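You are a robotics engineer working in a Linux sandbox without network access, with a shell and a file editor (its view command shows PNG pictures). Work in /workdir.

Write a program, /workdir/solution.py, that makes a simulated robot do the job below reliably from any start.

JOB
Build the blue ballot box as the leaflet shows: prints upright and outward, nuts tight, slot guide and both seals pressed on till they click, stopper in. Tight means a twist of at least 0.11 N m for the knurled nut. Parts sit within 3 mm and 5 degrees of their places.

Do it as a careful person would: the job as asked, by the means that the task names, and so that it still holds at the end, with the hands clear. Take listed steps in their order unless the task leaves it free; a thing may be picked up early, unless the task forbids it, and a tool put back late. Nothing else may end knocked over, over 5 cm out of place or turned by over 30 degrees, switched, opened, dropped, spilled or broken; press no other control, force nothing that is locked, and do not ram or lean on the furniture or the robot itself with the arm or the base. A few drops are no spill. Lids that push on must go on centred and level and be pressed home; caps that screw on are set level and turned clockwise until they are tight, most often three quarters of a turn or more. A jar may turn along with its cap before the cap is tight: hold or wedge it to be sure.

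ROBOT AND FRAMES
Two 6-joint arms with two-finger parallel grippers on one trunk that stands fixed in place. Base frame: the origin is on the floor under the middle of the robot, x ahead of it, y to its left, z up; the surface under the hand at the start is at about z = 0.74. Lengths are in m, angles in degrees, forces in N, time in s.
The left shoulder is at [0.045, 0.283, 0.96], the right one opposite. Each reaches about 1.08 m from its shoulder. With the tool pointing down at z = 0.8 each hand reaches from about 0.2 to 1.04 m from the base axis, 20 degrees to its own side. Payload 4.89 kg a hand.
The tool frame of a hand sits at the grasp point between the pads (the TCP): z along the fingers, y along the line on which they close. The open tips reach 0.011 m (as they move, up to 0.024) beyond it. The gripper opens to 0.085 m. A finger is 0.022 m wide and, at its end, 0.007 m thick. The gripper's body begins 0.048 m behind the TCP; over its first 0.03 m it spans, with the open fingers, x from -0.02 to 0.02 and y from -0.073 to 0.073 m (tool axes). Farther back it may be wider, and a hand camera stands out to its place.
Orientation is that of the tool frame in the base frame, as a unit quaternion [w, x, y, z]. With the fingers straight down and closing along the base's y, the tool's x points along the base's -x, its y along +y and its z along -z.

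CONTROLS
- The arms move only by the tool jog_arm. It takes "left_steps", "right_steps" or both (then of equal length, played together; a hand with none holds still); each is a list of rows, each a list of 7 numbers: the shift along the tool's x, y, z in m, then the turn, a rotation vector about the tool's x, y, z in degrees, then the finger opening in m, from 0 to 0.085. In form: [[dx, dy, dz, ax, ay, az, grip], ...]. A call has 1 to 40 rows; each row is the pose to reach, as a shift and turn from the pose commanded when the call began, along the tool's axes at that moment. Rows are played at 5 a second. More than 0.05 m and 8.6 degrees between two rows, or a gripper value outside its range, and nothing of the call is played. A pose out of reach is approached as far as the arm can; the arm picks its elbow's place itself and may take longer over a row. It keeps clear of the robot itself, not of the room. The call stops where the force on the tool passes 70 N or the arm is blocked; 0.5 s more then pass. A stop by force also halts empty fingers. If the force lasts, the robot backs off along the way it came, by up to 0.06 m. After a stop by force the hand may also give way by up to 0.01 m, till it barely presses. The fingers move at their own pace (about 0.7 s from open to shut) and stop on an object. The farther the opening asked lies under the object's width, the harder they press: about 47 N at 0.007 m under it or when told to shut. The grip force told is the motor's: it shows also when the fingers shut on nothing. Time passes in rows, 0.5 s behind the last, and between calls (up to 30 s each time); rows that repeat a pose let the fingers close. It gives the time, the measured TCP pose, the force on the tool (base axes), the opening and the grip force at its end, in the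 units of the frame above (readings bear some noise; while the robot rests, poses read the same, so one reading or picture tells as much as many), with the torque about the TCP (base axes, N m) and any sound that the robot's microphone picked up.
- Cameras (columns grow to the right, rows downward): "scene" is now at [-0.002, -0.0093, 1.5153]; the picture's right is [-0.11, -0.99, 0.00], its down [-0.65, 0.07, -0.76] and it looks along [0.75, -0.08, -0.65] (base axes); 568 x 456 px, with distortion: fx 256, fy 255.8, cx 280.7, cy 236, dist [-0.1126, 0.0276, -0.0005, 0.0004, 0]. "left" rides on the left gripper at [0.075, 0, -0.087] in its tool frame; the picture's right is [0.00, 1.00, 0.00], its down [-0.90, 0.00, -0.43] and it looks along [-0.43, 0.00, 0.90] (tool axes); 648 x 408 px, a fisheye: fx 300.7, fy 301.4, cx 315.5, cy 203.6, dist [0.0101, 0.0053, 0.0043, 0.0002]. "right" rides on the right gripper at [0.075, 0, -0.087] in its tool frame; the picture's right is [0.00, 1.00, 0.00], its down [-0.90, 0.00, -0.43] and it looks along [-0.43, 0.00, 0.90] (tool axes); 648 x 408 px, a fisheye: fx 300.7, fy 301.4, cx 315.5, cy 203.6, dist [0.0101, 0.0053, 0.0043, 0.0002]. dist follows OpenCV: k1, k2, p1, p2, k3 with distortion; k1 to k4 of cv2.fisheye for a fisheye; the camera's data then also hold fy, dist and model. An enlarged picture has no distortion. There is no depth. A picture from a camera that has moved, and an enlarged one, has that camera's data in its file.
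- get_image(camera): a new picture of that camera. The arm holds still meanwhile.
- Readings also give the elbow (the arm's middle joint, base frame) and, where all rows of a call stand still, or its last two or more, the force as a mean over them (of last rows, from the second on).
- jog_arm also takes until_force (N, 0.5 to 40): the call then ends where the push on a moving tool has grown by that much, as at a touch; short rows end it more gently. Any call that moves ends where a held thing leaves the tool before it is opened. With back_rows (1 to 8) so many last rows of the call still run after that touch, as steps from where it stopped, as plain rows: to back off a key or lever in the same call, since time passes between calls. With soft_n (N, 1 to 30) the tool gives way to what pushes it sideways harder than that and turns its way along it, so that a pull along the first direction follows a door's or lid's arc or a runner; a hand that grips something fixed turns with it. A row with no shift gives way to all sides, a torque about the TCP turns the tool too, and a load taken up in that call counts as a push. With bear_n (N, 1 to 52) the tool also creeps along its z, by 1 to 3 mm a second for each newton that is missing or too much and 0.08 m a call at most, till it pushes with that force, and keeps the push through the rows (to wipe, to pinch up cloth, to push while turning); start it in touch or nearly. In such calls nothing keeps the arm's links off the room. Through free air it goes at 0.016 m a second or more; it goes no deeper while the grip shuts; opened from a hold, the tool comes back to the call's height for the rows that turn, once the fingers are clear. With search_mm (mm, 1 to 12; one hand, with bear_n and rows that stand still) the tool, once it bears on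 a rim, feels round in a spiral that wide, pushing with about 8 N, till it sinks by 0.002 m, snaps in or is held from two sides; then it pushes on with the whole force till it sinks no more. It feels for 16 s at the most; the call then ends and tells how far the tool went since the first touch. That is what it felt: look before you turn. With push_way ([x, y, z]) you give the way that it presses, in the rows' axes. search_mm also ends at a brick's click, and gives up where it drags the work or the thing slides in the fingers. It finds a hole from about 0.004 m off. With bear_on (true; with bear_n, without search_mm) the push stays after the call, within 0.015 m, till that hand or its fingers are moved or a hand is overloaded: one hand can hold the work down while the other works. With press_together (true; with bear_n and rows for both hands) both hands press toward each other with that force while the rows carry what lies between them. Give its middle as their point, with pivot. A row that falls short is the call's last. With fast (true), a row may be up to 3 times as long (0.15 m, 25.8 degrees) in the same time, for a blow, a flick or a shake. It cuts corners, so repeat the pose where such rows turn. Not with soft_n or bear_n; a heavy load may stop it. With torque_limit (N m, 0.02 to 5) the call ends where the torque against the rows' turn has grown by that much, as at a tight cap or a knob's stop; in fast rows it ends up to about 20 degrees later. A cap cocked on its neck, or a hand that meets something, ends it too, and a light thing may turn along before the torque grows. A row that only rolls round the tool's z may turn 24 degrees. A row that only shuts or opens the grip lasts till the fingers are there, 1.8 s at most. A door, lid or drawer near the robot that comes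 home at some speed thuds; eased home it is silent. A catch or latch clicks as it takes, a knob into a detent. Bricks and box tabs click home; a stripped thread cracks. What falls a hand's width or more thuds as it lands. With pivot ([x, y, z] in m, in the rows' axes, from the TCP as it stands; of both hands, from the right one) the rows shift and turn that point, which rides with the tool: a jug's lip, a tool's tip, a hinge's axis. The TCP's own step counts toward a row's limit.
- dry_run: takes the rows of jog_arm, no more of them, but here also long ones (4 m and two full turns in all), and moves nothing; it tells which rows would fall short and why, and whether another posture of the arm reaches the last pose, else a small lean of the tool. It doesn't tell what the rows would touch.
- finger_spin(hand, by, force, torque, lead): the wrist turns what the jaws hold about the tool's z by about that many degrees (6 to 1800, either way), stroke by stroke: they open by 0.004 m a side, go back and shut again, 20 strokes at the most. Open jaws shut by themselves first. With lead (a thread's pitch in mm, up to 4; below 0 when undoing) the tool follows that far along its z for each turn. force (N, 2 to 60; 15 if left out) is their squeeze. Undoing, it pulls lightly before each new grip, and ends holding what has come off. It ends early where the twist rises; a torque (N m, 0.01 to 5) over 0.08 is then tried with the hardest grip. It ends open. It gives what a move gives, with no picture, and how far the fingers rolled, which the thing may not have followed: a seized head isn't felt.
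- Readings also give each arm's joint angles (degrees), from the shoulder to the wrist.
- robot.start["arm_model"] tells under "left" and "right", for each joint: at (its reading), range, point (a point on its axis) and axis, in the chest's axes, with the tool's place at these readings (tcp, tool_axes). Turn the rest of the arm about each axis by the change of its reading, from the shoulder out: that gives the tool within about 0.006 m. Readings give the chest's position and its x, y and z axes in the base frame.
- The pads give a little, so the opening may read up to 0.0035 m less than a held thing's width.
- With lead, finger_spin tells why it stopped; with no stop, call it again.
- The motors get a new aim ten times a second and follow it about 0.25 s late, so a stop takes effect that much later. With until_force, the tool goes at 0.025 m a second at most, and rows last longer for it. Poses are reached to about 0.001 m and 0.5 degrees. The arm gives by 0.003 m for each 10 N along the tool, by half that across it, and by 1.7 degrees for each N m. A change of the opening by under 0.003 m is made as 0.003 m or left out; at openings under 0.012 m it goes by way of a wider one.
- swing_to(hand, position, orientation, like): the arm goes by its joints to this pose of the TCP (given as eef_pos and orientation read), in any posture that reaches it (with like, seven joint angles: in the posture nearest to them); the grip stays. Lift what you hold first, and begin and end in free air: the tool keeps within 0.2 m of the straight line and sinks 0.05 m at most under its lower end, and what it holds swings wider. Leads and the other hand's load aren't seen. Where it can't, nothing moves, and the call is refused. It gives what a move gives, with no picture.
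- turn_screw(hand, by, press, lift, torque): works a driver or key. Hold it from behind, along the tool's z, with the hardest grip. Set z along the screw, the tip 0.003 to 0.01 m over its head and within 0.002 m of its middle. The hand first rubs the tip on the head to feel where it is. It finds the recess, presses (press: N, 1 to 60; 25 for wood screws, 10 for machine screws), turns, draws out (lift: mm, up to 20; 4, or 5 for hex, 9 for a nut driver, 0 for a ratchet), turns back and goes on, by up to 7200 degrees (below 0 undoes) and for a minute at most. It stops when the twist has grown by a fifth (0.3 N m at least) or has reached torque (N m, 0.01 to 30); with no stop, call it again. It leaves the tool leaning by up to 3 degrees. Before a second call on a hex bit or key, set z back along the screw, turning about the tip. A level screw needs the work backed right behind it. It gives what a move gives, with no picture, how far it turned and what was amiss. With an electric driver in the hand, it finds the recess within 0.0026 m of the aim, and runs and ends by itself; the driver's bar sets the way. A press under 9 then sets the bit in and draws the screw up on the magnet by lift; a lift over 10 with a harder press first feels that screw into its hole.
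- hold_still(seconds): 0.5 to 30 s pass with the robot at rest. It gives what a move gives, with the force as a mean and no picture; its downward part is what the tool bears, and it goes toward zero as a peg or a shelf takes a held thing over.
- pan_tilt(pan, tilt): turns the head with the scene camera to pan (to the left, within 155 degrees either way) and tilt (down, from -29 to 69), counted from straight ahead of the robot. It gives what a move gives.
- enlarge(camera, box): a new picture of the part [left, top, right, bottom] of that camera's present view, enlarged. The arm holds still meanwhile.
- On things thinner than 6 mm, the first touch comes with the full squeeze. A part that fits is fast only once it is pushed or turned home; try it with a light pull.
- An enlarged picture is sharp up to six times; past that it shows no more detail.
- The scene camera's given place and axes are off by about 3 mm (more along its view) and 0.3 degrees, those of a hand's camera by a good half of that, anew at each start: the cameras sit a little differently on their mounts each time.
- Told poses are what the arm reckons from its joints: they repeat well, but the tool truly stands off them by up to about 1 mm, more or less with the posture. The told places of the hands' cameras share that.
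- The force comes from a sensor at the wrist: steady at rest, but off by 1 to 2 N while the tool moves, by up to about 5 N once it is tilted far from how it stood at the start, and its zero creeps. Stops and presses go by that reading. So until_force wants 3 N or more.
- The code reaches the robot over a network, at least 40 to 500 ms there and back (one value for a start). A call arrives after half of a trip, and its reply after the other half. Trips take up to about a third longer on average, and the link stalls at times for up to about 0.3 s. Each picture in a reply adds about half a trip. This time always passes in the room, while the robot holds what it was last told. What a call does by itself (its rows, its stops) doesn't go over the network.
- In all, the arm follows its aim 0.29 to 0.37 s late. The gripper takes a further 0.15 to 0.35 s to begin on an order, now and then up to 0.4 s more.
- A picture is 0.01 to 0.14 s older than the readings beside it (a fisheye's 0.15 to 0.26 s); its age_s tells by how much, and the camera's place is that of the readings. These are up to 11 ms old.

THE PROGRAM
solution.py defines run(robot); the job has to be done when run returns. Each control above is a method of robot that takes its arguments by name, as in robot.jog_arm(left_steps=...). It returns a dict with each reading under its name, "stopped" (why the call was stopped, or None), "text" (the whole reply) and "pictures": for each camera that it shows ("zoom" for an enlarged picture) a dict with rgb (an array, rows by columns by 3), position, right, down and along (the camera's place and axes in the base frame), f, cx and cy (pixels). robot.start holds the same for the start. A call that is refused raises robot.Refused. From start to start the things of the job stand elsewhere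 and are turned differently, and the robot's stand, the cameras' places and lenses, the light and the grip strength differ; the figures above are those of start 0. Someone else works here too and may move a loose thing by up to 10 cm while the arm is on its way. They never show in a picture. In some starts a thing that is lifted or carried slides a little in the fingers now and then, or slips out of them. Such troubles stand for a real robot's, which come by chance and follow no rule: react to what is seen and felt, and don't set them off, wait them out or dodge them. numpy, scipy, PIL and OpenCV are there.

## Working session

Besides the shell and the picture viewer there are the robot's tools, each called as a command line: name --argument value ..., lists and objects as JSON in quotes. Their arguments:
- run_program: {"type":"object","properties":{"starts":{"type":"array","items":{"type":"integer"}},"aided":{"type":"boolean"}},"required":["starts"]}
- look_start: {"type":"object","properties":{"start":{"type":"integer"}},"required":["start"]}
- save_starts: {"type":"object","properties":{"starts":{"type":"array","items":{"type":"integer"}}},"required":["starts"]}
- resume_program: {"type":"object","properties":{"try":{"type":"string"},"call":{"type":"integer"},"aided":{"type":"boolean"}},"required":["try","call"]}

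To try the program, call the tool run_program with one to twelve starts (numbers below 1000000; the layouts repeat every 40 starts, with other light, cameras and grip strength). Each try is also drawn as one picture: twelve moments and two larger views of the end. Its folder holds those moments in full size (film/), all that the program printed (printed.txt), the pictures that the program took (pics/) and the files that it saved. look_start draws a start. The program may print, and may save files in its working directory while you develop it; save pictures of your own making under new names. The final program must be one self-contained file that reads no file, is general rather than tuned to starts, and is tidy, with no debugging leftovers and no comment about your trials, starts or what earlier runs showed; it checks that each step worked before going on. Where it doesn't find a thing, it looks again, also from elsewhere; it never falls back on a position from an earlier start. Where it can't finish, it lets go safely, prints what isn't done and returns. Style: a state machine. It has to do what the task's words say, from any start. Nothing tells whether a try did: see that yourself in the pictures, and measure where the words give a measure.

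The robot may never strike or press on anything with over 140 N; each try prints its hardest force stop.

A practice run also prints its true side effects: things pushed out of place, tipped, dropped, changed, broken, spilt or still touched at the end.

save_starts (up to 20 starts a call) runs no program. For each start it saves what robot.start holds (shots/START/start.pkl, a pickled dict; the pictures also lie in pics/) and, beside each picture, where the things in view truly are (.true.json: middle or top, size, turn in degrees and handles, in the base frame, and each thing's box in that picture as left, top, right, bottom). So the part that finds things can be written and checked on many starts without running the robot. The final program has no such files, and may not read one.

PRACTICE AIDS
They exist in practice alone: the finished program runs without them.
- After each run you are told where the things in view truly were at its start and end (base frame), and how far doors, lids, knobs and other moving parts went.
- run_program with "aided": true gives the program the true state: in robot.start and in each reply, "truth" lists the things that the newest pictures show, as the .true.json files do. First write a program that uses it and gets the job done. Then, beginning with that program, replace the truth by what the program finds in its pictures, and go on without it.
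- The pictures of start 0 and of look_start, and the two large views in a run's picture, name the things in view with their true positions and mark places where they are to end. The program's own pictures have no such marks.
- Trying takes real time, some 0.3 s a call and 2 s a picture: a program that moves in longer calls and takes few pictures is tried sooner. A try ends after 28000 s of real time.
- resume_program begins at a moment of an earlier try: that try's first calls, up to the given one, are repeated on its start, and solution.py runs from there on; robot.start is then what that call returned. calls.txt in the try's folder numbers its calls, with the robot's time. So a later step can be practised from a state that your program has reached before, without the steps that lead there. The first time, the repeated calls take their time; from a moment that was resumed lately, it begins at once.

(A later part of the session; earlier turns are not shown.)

```bash
cd /workdir/dev; cat p8_skills.py
```

```text
# ---------------------------------------------------------------- looking

SPOTS = [(0.72, 0.22), (0.93, 0.22), (0.93, 0.04), (0.72, 0.04),
         (0.72, -0.62), (0.93, -0.62), (0.93, -0.38), (0.72, -0.38), (0.72, -0.15), (0.93, -0.15)]
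HELD = np.array([1.2 * MM, 0.4 * MM, 1.2 * MM, 0.4, 2.5, 0.4])
IN_PLANE = np.array([1, 0, 1, 0, 1, 0])
PADS = at(z=0.014)


def fit_near(view, shape, pose, spreads, screens):
    """The shape's pose within these spreads, or None; the farther off a pose is, the better it has to fit."""
    best, best_share = refine([view], shape, pose, spreads[0], screens, 4.0)
    for spread, enough, lead in zip(spreads, (0.95, 0.85, 0.6), (0.02, 0.08, 0.08)):
        if best_share < enough:
            seen, share = locate([view], shape, pose, spread, screens)
            if share > best_share + lead:
                best, best_share = seen, share
    return best if best_share > 0.48 else None


class Crew:
    """Both arms at the bench: moving about and looking at things."""

    def __init__(self, robot):
        self.robot = robot
        self.right, self.left = Arm(robot, "right"), Arm(robot, "left")
        self.bench = Bench()

    def other(self, arm):
        return self.left if arm is self.right else self.right

    def obstacles(self, arm, *without, berth=BERTH):
        other = self.other(arm)
        return np.vstack([self.bench.boxes(arm.load, other.load, *without), other.space(other.pose, berth)])

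    def go(self, arm, goal):
        stops = arm.route(goal, self.obstacles(arm)) or arm.route(goal, self.obstacles(arm, berth=0.0))
        if not stops:
            raise Trouble(f"the {arm.name} hand has no free way")
        arm.travel(stops)

    def park(self, arm):
        goal = at(0.45, 0.5 * arm.side, 1.05) @ DOWN
        if apart(arm.pose, goal) > 0.01:
            self.go(arm, goal)

    def view(self, arm, points):
        view, other = arm.view(points), self.other(arm)
        view.screens.append((hand_shape(other.gap), other.pose))
        return view

    def scan(self, spots, yaw=0.0):
        """A view of the table round each of these spots."""
        views = []
        for x, y in spots:
            arm, point = self.left if y > 0 else self.right, np.array([x, y, TABLE])
            self.park(self.other(arm))
            self.go(arm, arm.within_reach(arm.sighting(point, 0.42, yaw * arm.side, 60 * (x - 0.8))))
            if arm.trust < 0.85 and arm.gap > WIDE - 3 * MM:
                arm.calibrate()
            views.append(self.view(arm, point + np.array([(0.15 * i, 0.17 * j, 0) for i, j in SIGNS])))
        return views

    def search(self, kind):
        """Looks for a missing thing: where it was last, then all over, then all over from the side."""
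        rounds = [(SPOTS, 0), ([(x - 0.04, y - 0.06) for x, y in SPOTS], -35)]
        if kind in self.bench.last_seen:
            rounds = [([self.bench.last_seen[kind]], yaw) for yaw in (0, -35)] + rounds
        for spots, yaw in rounds:
            if self.bench.loose(kind) and kind not in self.bench.last_seen:
                break
            self.bench.survey(self.scan(spots, yaw))
        self.bench.last_seen.pop(kind, None)
        if not self.bench.loose(kind):
            raise Trouble(f"no {kind} is to be seen")

    def find_again(self, thing):
        """Finds a thing that wasn't at its place: moved along with its carrier, or else on its own."""
        root = self.bench.root(thing)
        if len(self.bench.with_riders(root)) > 1:
            if self.bench.find_moved(root, self.scan([root.pose[:2, 3]])[0]) or self.bench.with_riders(thing)[1:]:
                return
        if thing.kind not in PANELS:
            self.bench.forget(thing)
            self.search(thing.kind)

    def measure(self, arm, thing):
        """The thing's pose in a new picture; None if it isn't about where it was."""
        view = self.view(arm, apply(thing.pose, thing.shape.corners))
        return fit_near(view, thing.shape, thing.pose, [thing.spread(), thing.spread(4)], self.bench.screens(thing))

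    def update(self, arm, thing):
        """Measures a thing anew, and makes sure that the plan for it still holds."""
        before, pose = thing.pose, self.measure(arm, thing)
        if pose is None:
            raise Trouble(f"the {thing.kind} isn't where it was", thing)
        self.bench.move(thing, levelled(pose, before[2, 3]) if thing.kind in ("base", "top", "rack") else pose)
        if apart(before, pose) > 8 * MM:
            raise Trouble(f"the {thing.kind} has been moved")

    def look_over(self, thing):
        """Measures the base or the plate on it from above, with the right hand empty."""
        arm = self.right
        self.go(arm, arm.within_reach(arm.sighting(thing.pose[:3, 3] * [1, 1, 0] + UP * (TABLE + 0.12), 0.26, 10, 0)))
        self.update(arm, thing)

    def measure_load(self, arm, view, free=1.0):
        """Finds how the load lies in the fingers; free weights the ways in which it may have shifted."""
        thing, pads = arm.load, arm.pose @ PADS
        slip = IN_PLANE + [0, 0, 0, 2 * (thing.kind == "top"), 0, 0]
        spreads = [HELD * np.maximum(free * (1 + scale * slip), 0.01) for scale in (0, 2, 6)]
        seen = fit_near(view, thing.shape.moved(inv(PADS) @ arm.hold), pads, spreads, self.bench.screens(thing))
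        if seen is None:
            raise Trouble(f"the {thing.kind} can't be made out in the fingers")
        arm.hold = inv(arm.pose) @ seen @ inv(PADS) @ arm.hold
        thing.pose = arm.pose @ arm.hold

    def own_look(self, arm):
        """Measures the load with its hand's camera, which sees a panel only edge on."""
        view = self.view(arm, apply(arm.load.pose, arm.load.shape.corners))
        self.measure_load(arm, view, 1 - IN_PLANE if arm.load.kind in PANELS else 1.0)

    def side_look(self, drop):
        """Measures the right hand's panel against the base with the left camera, from clear of its way down."""
        left, right, base = self.left, self.right, self.bench.one("base")
        panel = right.load
        obstacles = np.vstack([self.obstacles(left), right.space(at(z=-drop) @ right.pose)])
        poses = [left.sighting(panel.pose[:3, 3], distance, yaw, 45) for distance in (0.33, 0.4) for yaw in range(-110, 1, 10)]
        costs = [left.strain([T], left.gap, obstacles) - 30 * clearance(left.links(T), obstacles)
                 - 3 * abs(T[:3, 2] @ panel.pose[:3, 1]) for T in poses]
        if np.isinf(min(costs)):
            raise Trouble("the left hand can't get a look at the panel")
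        self.go(left, poses[np.argmin(costs)])
        view = self.view(left, np.vstack([apply(thing.pose, thing.shape.corners) for thing in (panel, base)]))
        seen = fit_near(view, BASE, base.pose, [RESTING * [0.5, 0.5, 1.7, 0.7, 0.7, 0.15]], self.bench.screens(base))
        if seen is not None:
            view.camera = base.pose @ inv(seen) @ view.camera
        self.measure_load(right, view, IN_PLANE)

    def rod_shift(self, arm, seat):
        """How far the seat's rod stands from where the plate puts it."""
        base = self.bench.one("base")
        shaft = Shape([rod(seat.corner, FLOOR + POST_HIGH + PLATE)])
        view = self.view(arm, apply(base.pose, shaft.corners))
        seen = fit_near(view, shaft, base.pose, [[0.7 * MM, 0.7 * MM, 0.2 * MM, 0.01, 0.01, 0.01]], self.bench.screens(base))
        return np.eye(4) if seen is None else at(*(seen - base.pose)[:2, 3])

    def confirm(self, arm, thing):
        """Sees that a part sits in its place, looking a second time from farther off if need be."""
        pose = self.measure(arm, thing)
        if pose is None:
            self.go(arm, arm.within_reach(arm.sighting(apply(thing.pose, thing.shape.corners).mean(0), 0.28, 20, 15)))
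            pose = self.measure(arm, thing)
        if pose is None or apart(pose, thing.pose) > 3 * MM or lean_of(pose) > 4:
            raise Trouble(f"the {thing.kind} doesn't sit in its place", thing)
        return pose


def print_faces(view, panel):
    """Whether the print, with its red tick in the upper half, is on the side that the view shows."""
    x, z = np.meshgrid(np.arange(-30, 31) * MM, np.arange(5, 105) * MM)
    red = sample(np.float32(tinted(view, "red")[0]), view.project(apply(panel.pose, np.dstack([x, 0 * x, z])))) > 0.5
    if red.sum() > 40 and z[red].mean() < PANEL_HIGH / 2 * MM:
        raise Trouble("a printed panel stands on its head")
    return red.sum() > 40


# ---------------------------------------------------------------- handling

PROBES = [(0, 0), (1.2, 0), (-1.2, 0), (0, 1.3), (0, -1.3), (1.2, 1.3), (-1.2, -1.3), (1.2, -1.3), (-1.2, 1.3)]
HANDOVER = site(660, 50, 920, -90)
NUT_PITCH, STROKE, TIGHT = 0.8 * MM, 320, 0.16


class Builder(Crew):
    """The hands' skills; each raises Trouble where it finds that it didn't work."""

    def take(self, arm, thing, grip):
        arm.grip = grip.width + SPARE
        self.go(arm, thing.pose @ grip.pose @ at(z=-STAND_OFF))
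        self.update(arm, thing)
        self.close_on(arm, thing, grip)

    def close_on(self, arm, thing, grip):
        T = thing.pose @ grip.pose
        near = T @ at(z=-0.025)
        arm.play(arm.line(arm.aim, near, 0.015) + arm.line(near, T, 0.005) + [T], until_force=6)
        if apart(arm.pose, T) > 4 * MM:
            raise Trouble(f"the fingers met something on the way to the {thing.kind}", thing)
        arm.fingers(0.0)
        if not arm.grips(grip.width):
            raise Trouble(f"the fingers missed the {thing.kind}", thing)
        thing.width = grip.width
        arm.hold = inv(arm.pose) @ thing.pose
        arm.hold[1, 3] = inv(grip.pose)[1, 3]

    def pick(self, arm, things, ways):
        """Lifts the first of the things that the hand can carry along one of the ways; gives that way."""
        for thing in things:
            obstacles = self.obstacles(arm, thing)
            choice = best_grip(arm, thing, ways, obstacles, obstacles)
            if choice:
                self.take(arm, thing, choice[0])
                arm.load, thing.carrier, thing.home = thing, None, thing.pose
                arm.shift(at(z=LIFTS[thing.kind]) @ arm.aim, 0.01)
                return choice[1]
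        raise Trouble(f"the {arm.name} hand can't get at the {things[0].kind}")

    def let_go(self, arm):
        arm.load = None
        arm.fingers(min(WIDE, max(13 * MM, arm.gap + 8 * MM)))
        arm.shift(arm.within_reach(arm.aim @ at(z=-STAND_OFF)))

    def slide(self, arm, thing, goal):
        """Pinches a thing that carries others and slides it along the table."""
        family = self.bench.with_riders(thing)
        choice = best_grip(arm, thing, [sliding(thing.pose, goal, 0.015)], self.obstacles(arm), self.obstacles(arm, *family))
        if not choice:
            raise Trouble(f"the {arm.name} hand can't get at the {thing.kind}")
        self.take(arm, thing, choice[0])
        arm.play([T @ inv(arm.hold) for T in sliding(thing.pose, goal, 0.005)], until_force=25)
        self.bench.move(thing, arm.pose @ arm.hold)
        self.let_go(arm)
        self.update(arm, thing)

    def set_down(self, arm, pose):
        thing = arm.load
        self.go(arm, at(z=0.02) @ pose @ inv(arm.hold))
        self.own_look(arm)
        arm.shift(at(z=6 * MM) @ pose @ inv(arm.hold))
        arm.sink(np.arange(1, 11) * MM, 4)
        self.let_go(arm)
        thing.pose = pose

    def put_aside(self, thing, avoid=()):
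        """Stands a thing upright on a free spot of the table."""
        ways = [[at(z=0.02) @ T, T] for T in free_places(self.bench, self.right, thing, avoid)]
        self.set_down(self.right, self.pick(self.right, [thing], ways)[-1])

    def put_away(self, arm, avoid=()):
        """Sets whatever the hand holds on a free spot of the table; the plate goes back where it lay."""
        if arm.load:
            self.set_down(arm, arm.load.home if arm.load.kind == "top" else free_places(self.bench, arm, arm.load, avoid)[0])

    def draw_back(self, arm):
        """Frees an empty hand along its fingers, and raises a full one."""
        if arm.load and arm.pose[2, 3] < 0.99:
            arm.shift(arm.within_reach(at(z=min(0.13, 1.0 - arm.pose[2, 3])) @ arm.aim), 0.01)
        elif not arm.load and clearance(arm.body(arm.pose, arm.gap), self.bench.boxes()) < 0.03:
            self.let_go(arm)

    def pass_panel(self, kind):
        """The left hand draws a panel from the rack, and the right takes it over by its top edge."""
        left, right = self.left, self.right
        if not left.load:
            self.pick(left, self.bench.loose(kind), [[]])
        self.go(right, right.sighting(apply(HANDOVER, [0, 0, 0.055]), 0.22, 15, 45))
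        panel, grip = left.load, taking_over(kind)
        self.go(left, HANDOVER @ inv(left.hold))
        face = self.view(right, apply(panel.pose, panel.shape.corners))
        self.measure_load(left, face)
        facing_away = kind == "printed" and not print_faces(face, panel)
        if angle_between(panel.pose, HANDOVER) > 2:
            self.go(left, HANDOVER @ inv(left.hold))
        right.grip = 0.02
        self.go(right, panel.pose @ grip.pose @ at(z=-0.04))
        self.measure_load(left, self.view(right, apply(panel.pose, panel.shape.corners)), 2 * (1 - IN_PLANE))
        self.close_on(right, panel, grip)
        right.load, right.hold = panel, right.hold @ rz(180 * facing_away)
        self.let_go(left)
        self.go(left, at(0.6, 0.35, 1.05) @ pointing(-90, 40))

    def align(self, arm, seat):
        """Brings the load over its seat and measures both; gives the pose in which it will sit."""
        host, top = self.bench.one(seat.host), self.bench.one("top")
        poses = seat.poses(self.bench)
        costs = [way_strain(arm, seat.way(T), inv(arm.hold), arm.load.width, self.obstacles(arm)) for T in poses]
        local = inv(host.pose) @ poses[np.argmin(costs)]

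        def over():
            return at(z=seat.hover) @ host.pose @ local @ inv(arm.hold)

        self.go(arm, over())
        if arm.load is not top:
            self.update(arm, top if top.fitted else host)
        for _ in range(3):
            if apart(over(), arm.pose) > 3 * MM or angle_between(over(), arm.pose) > 1.5:
                arm.shift(over())
            self.own_look(arm)
            if seat.kind in PANELS:
                self.side_look(seat.hover)
            if apart(over(), arm.pose) < 4 * MM and angle_between(over(), arm.pose) < 2:
                break
        return (np.eye(4) if seat.corner is None else self.rod_shift(arm, seat)) @ host.pose @ local

    def settle(self, arm, pose):
        """Moves the load's foot to that pose, making up for how the arm misses its aim."""
        aim = pose @ inv(arm.hold)
        for _ in range(3):
            arm.play(arm.line(arm.aim, aim, 0.005) + [aim])
            miss = (pose - arm.load.pose)[:3, 3]
            if norm(miss[:2]) < 0.45 * MM:
                break
            aim = at(*0.7 * miss) @ aim

    def insert(self, arm, seat, pose):
        """Feels the load into its opening, trying round the aim where it catches, and lowers it till it rests."""
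        def height():
            return (arm.load.pose - pose)[2, 3]

        for x, y in PROBES:
            self.settle(arm, pose @ site(x, y, 3) @ at(z=seat.entry))
            arm.sink(np.arange(1, 10) * 0.8 * MM, 4)
            if height() < seat.entry - 2.6 * MM:
                break
            arm.shift(at(z=4 * MM) @ arm.aim)
        else:
            raise Trouble(f"the {seat.kind} doesn't find its opening")
        for force in (6, 12, 20):
            near = max(MM, height() - seat.rest - 3 * MM)
            arm.sink([*np.arange(5 * MM, near, 5 * MM), *(near + np.arange(7) * MM)], force)
            if height() < seat.rest + 2 * MM:
                return
        raise Trouble(f"the {seat.kind} sticks on its way down")

    def fit(self, seat):
        """Fetches a part and sets it in its seat."""
        arm = self.right
        if not arm.load and not self.bench.loose(seat.kind):
            self.search(seat.kind)
        if not arm.load and seat.kind in PANELS:
            self.pass_panel(seat.kind)
        elif not arm.load:
            self.park(self.left)
            if seat.kind == "top":
                self.look_over(self.bench.one("base"))
            things = sorted(self.bench.loose(seat.kind), key=lambda thing: norm(thing.pose[:3, 3] - arm.shoulder))
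            if lean_of(things[0].pose) > 45:
                self.put_aside(things[0], FINISHED.boxes(self.bench.one("base").pose))
            self.pick(arm, things, [seat.way(T) for T in seat.poses(self.bench)])
        thing, pose = arm.load, self.align(arm, seat)
        self.insert(arm, seat, pose)
        arm.load, thing.pose = None, at(z=seat.rest) @ pose
        self.let_go(arm)
        seen = self.confirm(arm, thing)
        if seat.kind in ("top", "guide", "nut"):
            thing.pose = levelled(seen, thing.pose[2, 3])
        thing.carrier, thing.fitted, seat.part = self.bench.one(seat.host), True, thing

    def screw_down(self, seat):
        """Runs the nut down its rod in long strokes, then tries that it is tight."""
        arm, nut = self.right, seat.part
        plate = seat.poses(self.bench)[0][2, 3]

        def round_nut(back=0.0):
            return arm.tool((nut.pose @ GRIPS["nut"][0].pose)[:3, 3] + back * UP, -UP, arm.twist(arm.aim))

        arm.grip = 0.028
        self.go(arm, round_nut(0.035))
        arm.play(arm.line(arm.aim, round_nut(), 0.005), until_force=6)
        stopped = False
        for _ in range(16):
            arm.grip = 0.028
            arm.roll(arm.twist(arm.aim) - STROKE / 2)
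            pose = self.measure(arm, nut)
            if pose is None:
                raise Trouble("the nut isn't between the fingers", nut)
            nut.pose = levelled(pose, pose[2, 3])
            if stopped and nut.pose[2, 3] < plate + 1.5 * MM:
                break
            if apart(arm.pose, round_nut()) > MM or lean_of(arm.aim @ DOWN) > 0.7:
                arm.shift(round_nut())
            arm.grip = 0.017
            stopped = arm.roll(STROKE, NUT_PITCH * STROKE / 360, torque_limit=TIGHT + 0.04)
        else:
            raise Trouble("the nut doesn't run down")
        arm.roll(90)
        reply = arm.read(self.robot.finger_spin(hand=arm.name, by=360, lead=NUT_PITCH / MM, torque=TIGHT))
        arm.aim = arm.pose
        self.let_go(arm)
        if "rose to the torque" not in reply["text"]:
            raise Trouble("the nut isn't tight")

    def press_home(self, seat):
        """Presses on the part's top with the fingertips, harder each time, till it clicks."""
        arm, thing = self.right, seat.part
        arm.grip = 0.0 if thing.kind == "seal" else 0.013
        tips = [T @ at(z=thing.shape.high[2]) @ DOWN @ at(z=-finger_tip(arm.grip)) for T in all_round(seat.symmetry, thing.pose)]
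        touch = min(tips, key=lambda T: abs(arm.twist(T) - arm.twist(arm.aim)) + 360 * (abs(arm.twist(T)) > 172))
        arm.fingers(arm.grip)
        self.go(arm, at(z=0.025) @ touch)
        arm.sink([*np.arange(5, 21, 5) * MM, *np.arange(21, 31) * MM], 4)
        if apart(arm.pose, touch) > 3 * MM:
            raise Trouble(f"the fingertips missed the {thing.kind}", thing)
        for force in (24, 38, 52):
            if not arm.clicked():
                arm.play([arm.aim] * 10, bear_n=force)
                arm.aim = arm.pose
        arm.shift(at(z=0.05) @ touch)
        if not arm.clicked():
            raise Trouble(f"the {thing.kind} doesn't click")
        thing.pose = at(z=seat.poses(self.bench)[0][2, 3] - thing.pose[2, 3]) @ thing.pose
```

```bash
cd /workdir/dev; cat debug.py; cat resume.sh tr.sh fakeall.sh
```

```text
# ---- development only
import pickle, time, zlib, base64, traceback
np.set_printoptions(precision=4, suppress=True, linewidth=200)
LOG, TRACE, SPY, T0 = [], [], [], time.time()
def note(*a): TRACE.append('%4d %6.1f ' % (SPY[0].n, SPY[0].clock) + ' '.join(map(str, a)))
def say(*a): note(*a); print(TRACE[-1], flush=True)
def show(T): return '%.4f %.4f %.4f yaw %.2f lean %.2f' % (*T[:3, 3], yaw_of(T), lean_of(T))
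def diff(A, B): return '%s %s' % (np.round((A - B)[:3, 3] * 1000, 1), np.round(rotvec_of(A @ inv(B)), 1))
def name_of(shape): return next((k for k, s in SHAPES.items() if s is shape), 'other')
class Spy:
    def __init__(s, robot): s.r, s.n, s.Refused, s.start, s.texts, s.clock = robot, 0, robot.Refused, robot.start, [], 0.0
    def __getattr__(s, name):
        def call(**k):
            r = getattr(s.r, name)(**k); s.n += 1; s.clock = r.get('clock', s.clock)
            s.texts.append('%d %s %s\n%s\n' % (s.n, name, {a: (len(b), np.round(b[-1], 4).tolist()) if a.endswith('steps') else b for a, b in k.items()}, r['text']))
            odd = [l for l in r['text'].splitlines() if l.startswith(('heard', 'stopped'))]
            h = 'left' if 'left_steps' in k else 'right'
            if odd: note('     !', h, '; '.join(o.replace('stopped in ', '').replace('the force on the tool changed by as much as was asked', 'touch').split(';')[0] for o in odd)[:110], np.round(r[h + '_contact_force'], 1), 'z %.4f' % r[h + '_eef_pos'][2], 'gap', r[h + '_finger_gap'])
            return r
        return call
_view = Arm.view
def _logged(self, points, *a, **k):
    v = _view(self, points, *a, **k); v.index = len(LOG)
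    LOG.append(dict(n=SPY[0].n, hand=self.name, tool=self.pose.copy(), gap=self.gap, camera=v.camera.copy(), fix=self.mount_error.copy(), fits=[],
                    f=v.f, cx=v.centre[0], cy=v.centre[1], jpg=cv2.imencode('.png', v.rgb.astype(np.uint8))[1]))
    return v
Arm.view = _logged
_fit_near = fit_near
def fit_near(view, shape, pose, spreads, screens):
    shares = []
    global locate
    _locate = locate
    def locate(*a, **k):
        r = _locate(*a, **k); shares.append(r); return r
    try: seen = _fit_near(view, shape, pose, spreads, screens)
    finally: locate = _locate
    LOG[view.index]['fits'].append(dict(solids=[s.points for s in shape.solids], lines=shape.lines, prior=pose, spreads=spreads, fits=shares, seen=seen, camera=view.camera.copy(),
                                        screens=[(name_of(s), T) for s, T in screens]))
    note('   see v%d' % view.index, name_of(shape), [round(s, 2) for _, s in shares], diff(seen, pose) if seen is not None else 'NONE')
    return seen
def traced(cls, name, before=None, after=None):
    f = getattr(cls, name)
    def g(s, *a, **k):
        if before: note(' ', name, before(s, *a, **k))
        r = f(s, *a, **k)
        if after: note(' ', name, '->', after(s, r, *a, **k))
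        return r
    setattr(cls, name, g)
traced(Builder, 'take', lambda s, arm, t, g: '%s %s at %s tilt %d' % (arm.name, t.kind, show(t.pose), lean_of(t.pose @ g.pose @ DOWN)), lambda s, r, arm, t, g: 'gap %.4f' % arm.gap)
traced(Builder, 'slide', lambda s, arm, t, goal: '%s %s' % (t.kind, diff(goal, t.pose)), lambda s, r, arm, t, goal: diff(t.pose, goal))
traced(Builder, 'set_down', lambda s, arm, pose: show(pose))
traced(Builder, 'settle', None, lambda s, r, arm, pose: diff(arm.load.pose, pose))
traced(Builder, 'insert', None, lambda s, r, arm, seat, pose: diff(arm.load.pose, pose) + ' f %s' % arm.force)
traced(Builder, 'screw_down', None, lambda s, r, seat: show(seat.part.pose))
traced(Builder, 'press_home', lambda s, seat: s.right.heard, lambda s, r, seat: s.right.heard)
traced(Crew, 'search', lambda s, kind: kind)
traced(Crew, 'find_again', lambda s, t: t.kind)
traced(Arm, 'calibrate', None, lambda s, r: '%s %.2f %s' % (s.name, s.trust, diff(s.mount_error, np.eye(4))))
traced(Bench, 'survey', None, lambda s, r, views: 'edge %.3f missing %s\n' % (s.edge, s.missing()) + '\n'.join('      %s %s' % (t.kind, show(t.pose)) for t in s.things))
def checkpoint(job, spy):
    b = job.bench; T = b.things; ix = lambda t: T.index(t) if t in T else None
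    S = dict(n=spy.n, bench=dict(b.__dict__, things=None), things=[dict(t.__dict__, shape=None, carrier=ix(t.carrier)) for t in T],
             arms=[dict(a.__dict__, robot=None, load=ix(a.load), lens=dict(a.lens, rgb=np.zeros(a.lens['rgb'].shape, np.uint8))) for a in (job.builder.right, job.builder.left)],
             seats=[dict(s.__dict__, part=ix(s.part)) for s in job.seats], state=job.state.name, interrupted=job.interrupted.name,
             trouble=(str(job.trouble), ix(getattr(job.trouble, 'missed', None))))
    return zlib.compress(pickle.dumps(S))
def restore(job, blob, spy):
    S = pickle.loads(zlib.decompress(base64.b64decode(blob))); b = job.bench; b.__dict__.update(S['bench'], things=[]); spy.n = S['n']
    th = lambda i: None if i is None else b.things[i]
    for d in S['things']:
        t = b.add(d['kind'], d['pose']); t.__dict__.update(d, shape=t.shape)
    for t in b.things: t.carrier = th(t.carrier)
    for a, d in zip((job.builder.right, job.builder.left), S['arms']): a.__dict__.update(d, robot=spy, load=th(d['load']))
    for s, d in zip(job.seats, S['seats']): s.__dict__.update({k: v for k, v in d.items() if k in ('done', 'strokes')}, part=th(d['part']))
    job.state, job.interrupted, job.trouble = State[S['state']], State[S['interrupted']], Trouble(S['trouble'][0], th(S['trouble'][1]))
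RESUME, STOP_AT = None, None
def run(robot):
    spy = Spy(robot); SPY[:] = [spy]; CP = {}
    if RESUME:
        class Stub: start = dict(robot.start, arm_model={h: dict(point=[[0, 0, 0]]) for h in ('left', 'right')}, pictures={h: dict(position=[0, 0, 0], right=[1, 0, 0], down=[0, 1, 0], along=[0, 0, 1]) for h in ('left', 'right')}, **{'chest position': [0, 0, 0]})
        for h in ('left', 'right'): Stub.start.update({h + '_orientation': [1, 0, 0, 0], h + '_eef_pos': [0, 0, 0], h + '_finger_gap': 0, h + '_contact_force': [0, 0, 0]})
        spy.start = Stub.start
    job = Job(spy)
    if RESUME: restore(job, RESUME, spy)
    try:
        last = None
        while job.state is not State.END and job.state.name != STOP_AT:
            CP[spy.n] = checkpoint(job, spy)
            note('==', job.state.name, 'wall %d cpu %d' % (time.time() - T0, time.process_time()))
            before = job.trouble
            job.state = job.step()
            if job.trouble is not before: note('TROUBLE', job.trouble, '|', ' < '.join(f.name for f in traceback.extract_tb(job.trouble.__traceback__)[::-1] if f.name != 'g'))
        CP[spy.n] = checkpoint(job, spy)
        say('end wall %d cpu %d' % (time.time() - T0, time.process_time()))
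    except Exception:
        traceback.print_exc(); note(traceback.format_exc())
    finally:
        pickle.dump(LOG, open('log.pkl', 'wb')); pickle.dump(CP, open('cp.pkl', 'wb'))
        open('trace.txt', 'w').write('\n'.join(TRACE) + '\n'); open('texts.txt', 'w').write('\n'.join(spy.texts))
#!/bin/sh
# usage: resume.sh run call [STOP_STATE] -> builds solution.py with that checkpoint
cd /workdir; dev/build.sh dev/debug.py
python3 - "$1" "$2" "$3" >> solution.py <<'P'
import sys,glob,pickle,base64
C=pickle.load(open(glob.glob('runs/%s*/cp.pkl'%sys.argv[1])[0],'rb'))
print("RESUME = '%s'"%base64.b64encode(C[int(sys.argv[2])]).decode()); print("STOP_AT = %r"%(sys.argv[3] or None))
P
#!/bin/sh
# usage: tr.sh run_start from to [keep settle]
awk -v a=${2:-0} -v b=${3:-99999} '{ if ($1+0==$1 && $1!="") n=$1; if (n>=a && n<=b) print }' /workdir/runs/$1*/trace.txt | sed -e 's/stopped in row \([0-9]*\) ([a-z]* hand): the force on the tool changed.*as far[a-z ]*/touch row \1 /' -e 's/  */ /g' -e 's/\[ /[/g' | grep -v "${4:-settle}" | cut -c1-190
export OMP_NUM_THREADS=1; cd /workdir
(python3 dev/fake.py $(seq 0 2 39) > /tmp/fa.txt 2>&1 &  python3 dev/fake.py $(seq 1 2 39) > /tmp/fb.txt 2>&1; wait); cat /tmp/fa.txt /tmp/fb.txt | grep -v "is built" | uniq -c | cut -c7-200
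```

```bash
cd /workdir; export OMP_NUM_THREADS=1; cat dev/shifts.py; python3 dev/shifts.py 022 023 2>&1 | cut -c1-170 | head -80; ls runs | tail -30
```

```text
import sys,re,glob,numpy as np
for d in sorted(sum([glob.glob(f'/workdir/runs/{r}_start*') for r in sys.argv[1:]],[])):
    out=[];cur=None;n=0
    for l in open(d+'/trace.txt'):
        m=re.search(r'([\d.]+) +take (left|right) (\w+)',l)
        if m: cur=m[3]; n+=1
        m=re.search(r'take -> gap',l)
        if m: t0=float(l.split()[1])
        m=re.search(r'see (v\d+) other \[(.*?)\] \[(.*?)\] \[(.*?)\]',l)
        if m:
            a,b=np.array(m[3].split(),float),np.array(m[4].split(),float)
            if np.linalg.norm(a)>1.9 or np.linalg.norm(b)>1.9: out.append('%d:%s %s %s%s'%(n,cur,m[1],a.tolist(),b.tolist()))
        if 'left the fingers' in l or 'made out' in l: out.append('%d:%s OUT+%.0fs'%(n,cur,float(l.split()[1])-t0))
        if re.search('has been moved|isn.t where',l): out.append('%d:%s MOVED'%(n,cur))
    print(d.split('/')[-1],'picks',n,'; '.join(dict.fromkeys(out)).replace(', ',','))
022_start36 picks 23 9:printed v56 [-0.3,-6.5,0.6][-0.3,-0.1,-0.3]; 18:stopper MOVED; 20:stopper MOVED; 21:stopper MOVED; 22:stopper MOVED; 23:stopper MOVED
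022_start39 picks 0 
022_start7 picks 10 
022_start8 picks 9 6:window v36 [0.3,-1.0,-13.8][0.1,0.1,0.2]; 6:window v40 [-0.1,0.0,-6.1][0.1,0.6,0.0]; 9:top MOVED; 9:top v61 [-0.4,-2.2,-4.6][0.8,1.7,0.3]; 9:top v62 
023_start40 picks 6 5:post v26 [-0.4,-0.4,-2.8][0.2,-0.5,-0.1]; 6:post OUT+4s
023_start44 picks 21 4:post v22 [-0.4,-0.5,-3.2][0.2,-0.2,-0.0]; 7:window v37 [-0.9,-0.1,-2.9][-0.0,0.3,0.0]; 20:stopper OUT+3s
023_start47 picks 14 1:guide v13 [-0.1,-0.1,-3.4][0.4,0.2,-0.3]; 13:nut v79 [-1.1,0.0,0.5][0.1,-2.4,0.0]
023_start48 picks 12 1:post v14 [0.0,0.8,-2.0][-0.1,-0.1,-0.1]; 7:printed OUT+2s; 8:printed MOVED; 9:printed MOVED
023_start51 picks 19 7:window v38 [0.6,-1.1,1.5][0.1,-0.2,-0.2]; 19:stopper v132 [-0.1,-0.1,-0.7][-2.8,0.1,0.4]; 19:stopper v133 [-0.0,0.0,1.4][2.6,-0.2,-0.0]; 19:stopper
023_start55 picks 19 3:post v20 [-0.2,0.3,-3.0][0.1,0.1,0.3]; 5:post OUT+2s; 19:stopper v152 [-0.2,0.7,-7.4][-1.0,-0.0,-0.2]; 19:stopper v155 [-0.1,-1.3,-1.6][1.1,0.6,-0.
023_start57 picks 12 4:post v28 [-0.0,0.0,-2.1][0.2,0.4,0.1]; 8:printed v52 [-0.0,-2.9,-0.0][1.8,0.1,-0.4]; 8:printed v56 [0.2,3.8,0.0][-0.1,0.0,0.0]; 8:printed v58 [-0.2
023_start64 picks 2 2:seal OUT+4s; 2:seal OUT+13s; 2:seal OUT+22s; 2:seal OUT+31s; 2:seal OUT+40s; 2:seal OUT+49s
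023_start66 picks 17 2:base MOVED; 3:base MOVED; 11:window v45 [0.5,-1.1,-7.3][1.1,0.4,0.0]; 12:window OUT+2s
023_start69 picks 16 6:post OUT+21s; 10:window v74 [0.1,0.5,-3.9][0.0,-0.0,0.0]; 11:printed v79 [-0.3,-1.1,-0.2][3.1,-0.1,0.2]
023_start78 picks 19 18:stopper v129 [-0.5,0.2,0.7][1.8,1.5,-0.2]; 19:stopper v134 [1.1,-0.2,-2.2][0.7,1.6,0.2]
023_start79 picks 3 
009_start36
009_start7
010_start36
011_start36
012_start36
013_start36
014_start36
015_start36
016_start36
017_start36
018_start36
019_start36
020_start36
021_start39
022_start36
022_start39
022_start7
022_start8
023_start40
023_start44
023_start47
023_start48
023_start51
023_start55
023_start57
023_start64
023_start66
023_start69
023_start78
023_start79
```

```bash
cd /workdir; cat dev/lv.py dev/fake.py dev/sub.py dev/refit.py; ls runs/023_start55*/ | head -30
```

```text
exec(open('/workdir/dev/layouts.py').read())
import functools
@functools.lru_cache(8)
def log_of(run): return load(run)
def case(run,i,k=0):
    e=log_of(run)[i]; f=e['fits'][k]; v=view_of(e); v.camera=f['camera']
    shape=Shape([Solid(p) for p in f['solids']],f['lines']); screens=[(SHAPES[n],T) for n,T in f['screens']]
    return v,shape,f,screens
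def overlay(v,shape,poses,screens,gain=1.4,size=None,crop=False):
    im=np.clip(v.rgb[...,::-1]*gain,0,255).astype(np.uint8); uvs=[]
    for T,col in zip(poses,[(0,255,0),(0,0,255),(255,255,0)]):
        if T is None: continue
        uv=v.project(apply(T,outline(v,shape,T,screens,6)[0])); uvs.append(uv)
        for u,w in uv: cv2.circle(im,(int(u*16),int(w*16)),16,col,-1,cv2.LINE_AA,4)
    if crop:
        a=np.vstack(uvs); o=np.maximum(a.min(0)-25,0).astype(int); h=(a.max(0)+25).astype(int); im=im[o[1]:h[1],o[0]:h[0]]
    if size: s=size/max(im.shape[:2]); im=cv2.resize(im,None,fx=s,fy=s,interpolation=cv2.INTER_AREA if s<1 else cv2.INTER_CUBIC)
    return im
def tile(ims,cols,name='/tmp/m.png',labels=None):
    h=max(i.shape[0] for i in ims); w=max(i.shape[1] for i in ims); rows=-(-len(ims)//cols); out=np.zeros((h*rows,w*cols,3),np.uint8)
    for k,im in enumerate(ims):
        y,x=h*(k//cols),w*(k%cols); out[y:y+im.shape[0],x:x+im.shape[1]]=im
        if labels: cv2.putText(out,labels[k],(x+4,y+18),0,0.6,(0,255,255),2)
    cv2.imwrite(name,out)
def diff(A, B): return '%s %s' % (np.round((A - B)[:3, 3] * 1000, 1), np.round(rotvec_of(A @ inv(B)), 1))
if __name__=='__main__' and len(sys.argv)>1 and sys.argv[0].endswith('lv.py'):
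    ims=[];lab=[]
    for a in sys.argv[1:]:
        run,i,*k=a.split(':'); e=log_of(run)[int(i)]
        if not e['fits'] or k==['r']: im=np.clip(view_of(e).rgb[...,::-1]*1.4,0,255).astype(np.uint8); ims.append(cv2.resize(im,(600,600*im.shape[0]//im.shape[1])))
        else:
            v,shape,f,scr=case(run,int(i),int(k[0]) if k else 0); ims.append(overlay(v,shape,[f['seen'],f['prior']],scr,size=600))
        lab.append(a[-12:])
    tile(ims,min(3,len(ims)),labels=lab)
import zlib
def job_at(run,call=None,robot=None):
    C=load(run,'cp.pkl'); n=max(k for k in C if call is None or k<=call); S=pickle.loads(zlib.decompress(C[n]))
    class R:
        start=start_of(int(run.split('start')[1])); Refused=ValueError
    job=Job(robot or R); b=job.bench; b.__dict__.update(S['bench'],things=[]); th=lambda i: None if i is None else b.things[i]
    for d in S['things']: t=b.add(d['kind'],d['pose']); t.__dict__.update(d,shape=t.shape)
    for t in b.things: t.carrier=th(t.carrier)
    for a,d in zip((job.builder.right,job.builder.left),S['arms']): a.__dict__.update(d,robot=robot,load=th(d['load']))
    for s,d in zip(job.seats,S['seats']): s.__dict__.update(done=d['done'],part=th(d['part']))
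    job.state=State[S['state']]; return job
def survey_views(run): return [view_of(e) for i,e in enumerate(log_of(run)[:12]) if i not in (0,5)]
"""Offline check of planning: a kinematic robot, true poses instead of pictures."""
exec(open('/workdir/dev/layouts.py').read())
import re, traceback
class Fake:
    class Refused(Exception): pass
    def __init__(s, n):
        s.start = start_of(n); s.T = {}; s.g = dict(left=.085, right=.085); s.t = 0; s.calls = 0; s.arms = {}
        for h in ('left', 'right'): s.T[h] = Arm(s, h).pose
        s.floor = None; s.width = {}
    def reply(s, stopped=None, text=''):
        r = dict(stopped=stopped, text=text)
        for h in s.T:
            x, y, z, w = Rotation.from_matrix(s.T[h][:3, :3]).as_quat()
            r.update({h + '_orientation': [w, x, y, z], h + '_eef_pos': s.T[h][:3, 3], h + '_finger_gap': max(s.g[h], s.width.get(h, 0)), h + '_contact_force': [0, 0, 0]})
        return r
    def jog_arm(s, left_steps=None, right_steps=None, until_force=None, torque_limit=None, bear_n=None):
        h, rows = ('left', left_steps) if left_steps else ('right', right_steps); T0 = s.T[h]; a = s.arms[h]; s.calls += 1; s.t += 0.7
        assert 1 <= len(rows) <= 40
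        for r in rows:
            T = T0 @ nudge(r[:6]); d = inv(s.T[h]) @ T; rv = rotvec_of(d)
            assert norm(d[:3, 3]) <= 0.05 and (norm(rv) <= 8.6 or (norm(rv[:2]) < 0.01 and abs(rv[2]) <= 24)), (d[:3, 3], rv)
            s.t += max(0.2, norm(d[:3, 3]) / 0.025 if until_force else 0)
            if a.slack(T) < 0 or abs(a.twist(T)) > 175 or abs(a.twist(T) - a.twist(s.T[h])) > 60:
                print('   !! reach', h, round(a.slack(T), 4), round(a.twist(T)), T[:3, 3]); return s.reply(text='hand out of reach')
            if s.floor is not None and until_force and T[2, 3] < s.floor: return s.reply('force')
            if abs(r[6] - s.g[h]) > 0.002: s.t += 0.8
            s.T[h], s.g[h] = T, r[6]
            if r[6] > s.width.get(h, 0) + 0.003: s.width[h] = 0
        return s.reply('torque' if torque_limit and s.strokes() else None, 'heard: snap' if bear_n else '')
    def strokes(s):
        s.nut.pose = at(z=-0.00072) @ s.nut.pose; return s.nut.pose[2, 3] < 0.8645
    def finger_spin(s, **k): s.t += 18; return s.reply(text='rose to the torque')
class B(Builder):
    def view(s, arm, points): s.robot.t += 0.5; return None
    def measure(s, arm, t): s.robot.t += 0.5; return t.pose
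    def measure_load(s, *a): pass
    def rod_shift(s, *a): return np.eye(4)
    def close_on(s, arm, thing, grip):
        s.robot.width[arm.name] = 0; f = arm.fingers
        def fingers(g): s.robot.width[arm.name] = grip.width; f(g)
        arm.fingers = fingers; Builder.close_on(s, arm, thing, grip); del arm.fingers
        tilt = lean_of(arm.pose @ DOWN)
        if (abs(tilt - 40) > 1 or inv(arm.hold)[0, 3] > 0) and arm.name == 'left' if thing.kind in PANELS else tilt > 11: s.notes.append('%s%d%s' % (thing.kind, round(tilt), 'x' * int(thing.kind in PANELS and inv(arm.hold)[0, 3] > 0)))
    def insert(s, arm, seat, pose):
        s.robot.floor = (at(z=seat.rest - 0.0005) @ pose @ inv(arm.hold))[2, 3]; Builder.insert(s, arm, seat, pose); s.robot.floor = None
    def set_down(s, arm, pose):
        s.notes.append('ASIDE:' + arm.load.kind); s.robot.floor = (pose @ inv(arm.hold))[2, 3]; Builder.set_down(s, arm, pose); s.robot.floor = None
    def screw_down(s, seat): s.robot.nut = seat.part; Builder.screw_down(s, seat)
    def press_home(s, seat):
        s.robot.floor = seat.part.pose[2, 3] + seat.part.shape.high[2] + 0.024; Builder.press_home(s, seat); s.robot.floor = None
    def slide(s, arm, t, goal):
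        s.notes.append('SLIDE:%s(%d,%d,%d)' % (t.kind, *np.round((goal - t.pose)[:2, 3] * 1000), round(wrap(yaw_of(goal) - yaw_of(t.pose))))); Builder.slide(s, arm, t, goal)
fit_near = lambda *a: None
print_faces = lambda *a: True
Arm.calibrate = lambda s: None
def trial(n):
    r = Fake(n); job = Job(r); b = job.builder = B(r); b.notes = []; r.arms = dict(left=b.left, right=b.right); t0 = time.process_time()
    b.scan(SPOTS); bench = job.bench = b.bench = bench_of(n); bench.edge = min(t.pose[0, 3] for t in bench.things) - 0.06
    bench.edge = float(np.clip(bench.one('holder').pose[0, 3] - 0.11, 0.55, 0.64))
    rng = np.random.default_rng(n); bench.fence()
    def scatter(kind, x, y):
        while True:
            P = at(bench.edge + rng.uniform(*x), rng.uniform(*y) + bench.one('base').pose[1, 3], TABLE) @ rz(rng.uniform(-100, -80))
            if clearance(SHAPES[kind].boxes(P), bench.boxes()) > 0.015: return bench.add(kind, P)
    if not bench.all('stand'): scatter('stand', (0.13, 0.19), (-0.44, -0.33))
    while len(bench.all('nut')) < 4: scatter('nut', (0.04, 0.36), (-0.45, 0.1))
    job.state = State.MAKE_ROOM
    try: job.run()
    except Exception: traceback.print_exc()
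    print(n, 't', int(r.t), 'calls', r.calls, 'cpu', int(time.process_time() - t0), *b.notes, flush=True)
if __name__ == '__main__':
    for n in map(int, sys.argv[1:]): trial(n)
def sub(f,a,b,n=1):
    f='/workdir/dev/'+f; s=open(f).read(); assert s.count(a)>=1,(f,a); assert n==0 or s.count(a)==1,('many',f,a); open(f,'w').write(s.replace(a,b))
"""Refits the logged cases of runs with the present code; prints those that change or are weak."""
exec(open('/workdir/dev/lv.py').read())
for run in sys.argv[1:]:
    for i,e in enumerate(log_of(run)):
        for k,f in enumerate(e['fits']):
            v,shape,f,scr=case(run,i,k); t=time.time()
            new=fit_near(v,shape,f['prior'],f['spreads'],scr); old=f['seen']
            sh=lambda T: None if T is None else round(refine([v],shape,T,[1e-5]*3+[.001]*3,scr,2)[1],2)
            if (new is None)!=(old is None) or (new is not None and (apart(new,old)>0.5*MM or angle_between(new,old)>0.6)):
                print(run,i,k,'size',np.round((shape.high-shape.low)*1000).astype(int),'old',sh(old),diff(old,f['prior']) if old is not None else '','new',sh(new),diff(new,f['prior']) if new is not None else '',flush=True)
calls.txt
cp.pkl
film
film.png
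log.pkl
pics
printed.txt
solution.py
texts.txt
trace.txt
```

```bash
cd /workdir; cat dev/layouts.py; cat dev/tx.py; ls runs/023_start48/film; dev/tr.sh 023_start48 0 9999 | tail -60
```

```text
exec(open('/workdir/dev/tools.py').read())
KINDS={'ballot box base':'base','ballot box top plate':'top','corner post':'post','knurled nut':'nut','printed panel':'printed','red seal':'seal','slot guide':'guide','slot stopper':'stopper','window panel':'window'}
def start_of(s): return pickle.load(open(f'/workdir/shots/{s%40}/start.pkl','rb'))
def bench_of(s):
    b=Bench(); b.edge=0.58; T=things(s)
    for t in sorted(T,key=lambda t:t['centre'][0]):
        k=KINDS[t['name']]; P=at(t['centre'][0],t['centre'][1],t['foot_top_z'][0])@rz(t['yaw'])
        if k=='stopper' and t['tilt']>45: P=at(*t['centre'][:2],TABLE+0.009)@rz(t['yaw'])@rx(90)@at(z=-0.014)
        if k=='stopper' and 0.745<t['foot_top_z'][0]: b.add(k,P,b.add('stand',at(z=-0.007)@P))
        else: b.add(k,P)
    pans=b.all('window')+b.all('printed'); c=np.mean([p.pose[:3,3] for p in pans],0)
    rack=b.add('rack',at(c[0],c[1],TABLE)@rz(yaw_of(pans[0].pose)))
    for p,sl in zip(pans,RACK_SLOTS): p.carrier=rack; p.pose=rack.pose@sl
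    f=np.array([p.pose[:3,3] for p in b.all('post')]); w=np.linalg.svd(f-f.mean(0))[2][0]
    h=b.add('holder',at(*f.mean(0)[:2],TABLE)@rz(np.degrees(np.arctan2(w[1],w[0]))))
    for p in b.all('post'): p.carrier=h
    return b
import sys,re
run,a,b=sys.argv[1],int(sys.argv[2]),int(sys.argv[3]); h=sys.argv[4] if len(sys.argv)>4 else 'right'
T=open(f'/workdir/runs/{run}/texts.txt').read()
for m in re.finditer(r'(?ms)^(\d+) (\w+) (\{.*?\})\n(.*?)(?=^\d+ \w+ \{|\Z)',T):
    n=int(m[1])
    if a<=n<=b:
        if m[2]=='enlarge': print(n,'picture'); continue
        t=m[4]; g=lambda k:(re.search(k+r': (.*)',t) or [0,''])[1]
        odd=[l[:90] for l in t.splitlines() if l.startswith(('heard','stopped','row','note'))]
        print(n,re.sub(r"[' ]|_steps",'',m[3])[:100],'t',g('clock'),g(h+'_eef_pos'),'F',g(h+'_contact_force'),'M',g(h+'_wrist_torque'),'gap',g(h+'_finger_gap'),g(h+'_grasp_force'),*odd)
00_0s.png
01_18s.png
02_69s.png
03_90s.png
04_107s.png
05_140s.png
06_163s.png
07_210s.png
08_252s.png
09_298s.png
10_374s.png
11_430s.png
 107 251.9 see v31 base [] [0. -0. 0.2] [0. 0. -0.]
 108 251.9 see v32 other [0.83, 0.83] [0. 0.2 0. ] [0. -0. 0.1]
 110 255.9 see v33 base [0.8] [1. 0.6 -1. ] [0.1 -0.1 0. ]
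 110 255.9 see v33 other [0.86] [-0.5 0.1 -0.1] [-0. -0. -0.]
 115 269.5 ! right row 7 (right hand): touch [0.5 -0.8 0.7] z 0.8636 gap 0.0026
 115 269.5 insert -> [0.3 0.6 0.6] [0.2 -0.2 0.1] f [0.5 -0.8 0.7]
 118 272.8 see v34 window [] [0. 0.3 -0.1] [-0.1 0. 0.1]
 118 272.8 == RACK wall 572 cpu 77
 118 272.8 == PANELS wall 572 cpu 77
 118 272.8 take left window at 0.8450 0.0788 0.7480 yaw -91.45 lean 0.00 tilt 40
 120 274.9 see v35 window [0.84, 0.86] [0.9 0.4 -0.2] [-0.1 -0.1 -0.1]
 122 282.1 take -> gap 0.0033
 126 288.9 see v36 other [0.95] [-0.5 -1.1 1. ] [-0. -0.3 0.4]
 128 293.2 see v37 other [0.98] [0.8 0. 0. ] [0. 0.2 -0. ]
 135 308.6 see v38 base [] [0.1 -0.5 0.5] [-0. 0.1 -0. ]
 136 308.6 see v39 other [0.85, 0.85] [-0.1 -0.6 -0. ] [0.2 -0. -0. ]
 138 313.1 see v40 base [0.95] [0.7 1.1 -0.5] [0.1 -0.1 0.1]
 138 313.1 see v40 other [0.9] [-0.7 0.1 -0. ] [-0. -0.2 -0. ]
 144 327.4 ! right row 7 (right hand): touch [1.3 -0.4 0.1] z 0.8641 gap 0.0026
 144 327.4 insert -> [0. 0.6 0.9] [0. 0. -0.3] f [1.3 -0.4 0.1]
 147 330.9 see v41 window [] [-0. 0.6 -0.1] [-0.1 0. -0.3]
 147 330.9 == RACK wall 642 cpu 82
 147 330.9 == PANELS wall 642 cpu 82
 147 330.9 take left printed at 0.8810 0.0779 0.7480 yaw -91.45 lean 0.00 tilt 40
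 149 333.9 see v42 printed [0.97] [1.8 0.3 -0.1] [-0. -0.1 0. ]
 151 340.0 take -> gap 0.0033
 152 341.8 ! left row 6 (left hand): the held thing left the tool [1.7 -1.5 1.2] z 0.8975 gap 0.0
 152 341.8 TROUBLE the printed has left the fingers | check_load < arrive < shift < pick < pass_panel < fit < fit_next < step
 152 341.8 == RECOVER wall 651 cpu 82
 155 349.6 find_again printed
 155 349.6 == PANELS wall 656 cpu 82
 155 349.6 take left printed at 0.8856 0.0779 0.7829 yaw -91.30 lean 0.40 tilt 40
 157 354.0 see v43 printed [0.46, 0.5] NONE
 157 354.0 TROUBLE the printed isn't where it was | update < take < pick < pass_panel < fit < fit_next < step
 157 354.0 == RECOVER wall 660 cpu 84
 158 359.8 find_again printed
 158 359.8 == PANELS wall 663 cpu 84
 158 359.8 take left printed at 0.8856 0.0779 0.7829 yaw -91.30 lean 0.40 tilt 40
 160 364.1 see v44 printed [0.46, 0.53] NONE
 160 364.1 TROUBLE the printed isn't where it was | update < take < pick < pass_panel < fit < fit_next < step
 160 364.1 == RECOVER wall 669 cpu 85
 161 369.9 find_again printed
 161 369.9 == PANELS wall 671 cpu 85
 161 369.9 take left printed at 0.8856 0.0779 0.7829 yaw -91.30 lean 0.40 tilt 40
 163 374.4 see v45 printed [0.44, 0.54] [-5.5 5.2 -0.2] [-0.1 -0.3 -1.6]
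 165 380.9 TROUBLE the fingers missed the printed | close_on < take < pick < pass_panel < fit < fit_next < step
 165 380.9 == RECOVER wall 679 cpu 86
 168 388.7 find_again printed
 168 388.7 == PANELS wall 684 cpu 86
 168 388.7 take left printed at 0.8801 0.0831 0.7828 yaw -92.95 lean 0.69 tilt 40
 170 393.1 see v46 printed [0.5, 0.47] [0.1 0.2 -0.1] [-0. -0. 0.1]
 172 399.7 TROUBLE the fingers missed the printed | close_on < take < pick < pass_panel < fit < fit_next < step
 172 399.7 == RECOVER wall 691 cpu 88
 175 407.5 find_again printed
 175 407.5 == PANELS wall 695 cpu 88
 175 407.5 take left printed at 0.8802 0.0833 0.7827 yaw -92.84 lean 0.72 tilt 40
 177 411.9 see v47 printed [0.52, 0.48] [0.2 0. -0.1] [0. -0.1 0.1]
 179 418.6 TROUBLE the fingers missed the printed | close_on < take < pick < pass_panel < fit < fit_next < step
 179 418.6 == GIVE_UP wall 703 cpu 89
 183 429.8 end wall 709 cpu 89
```

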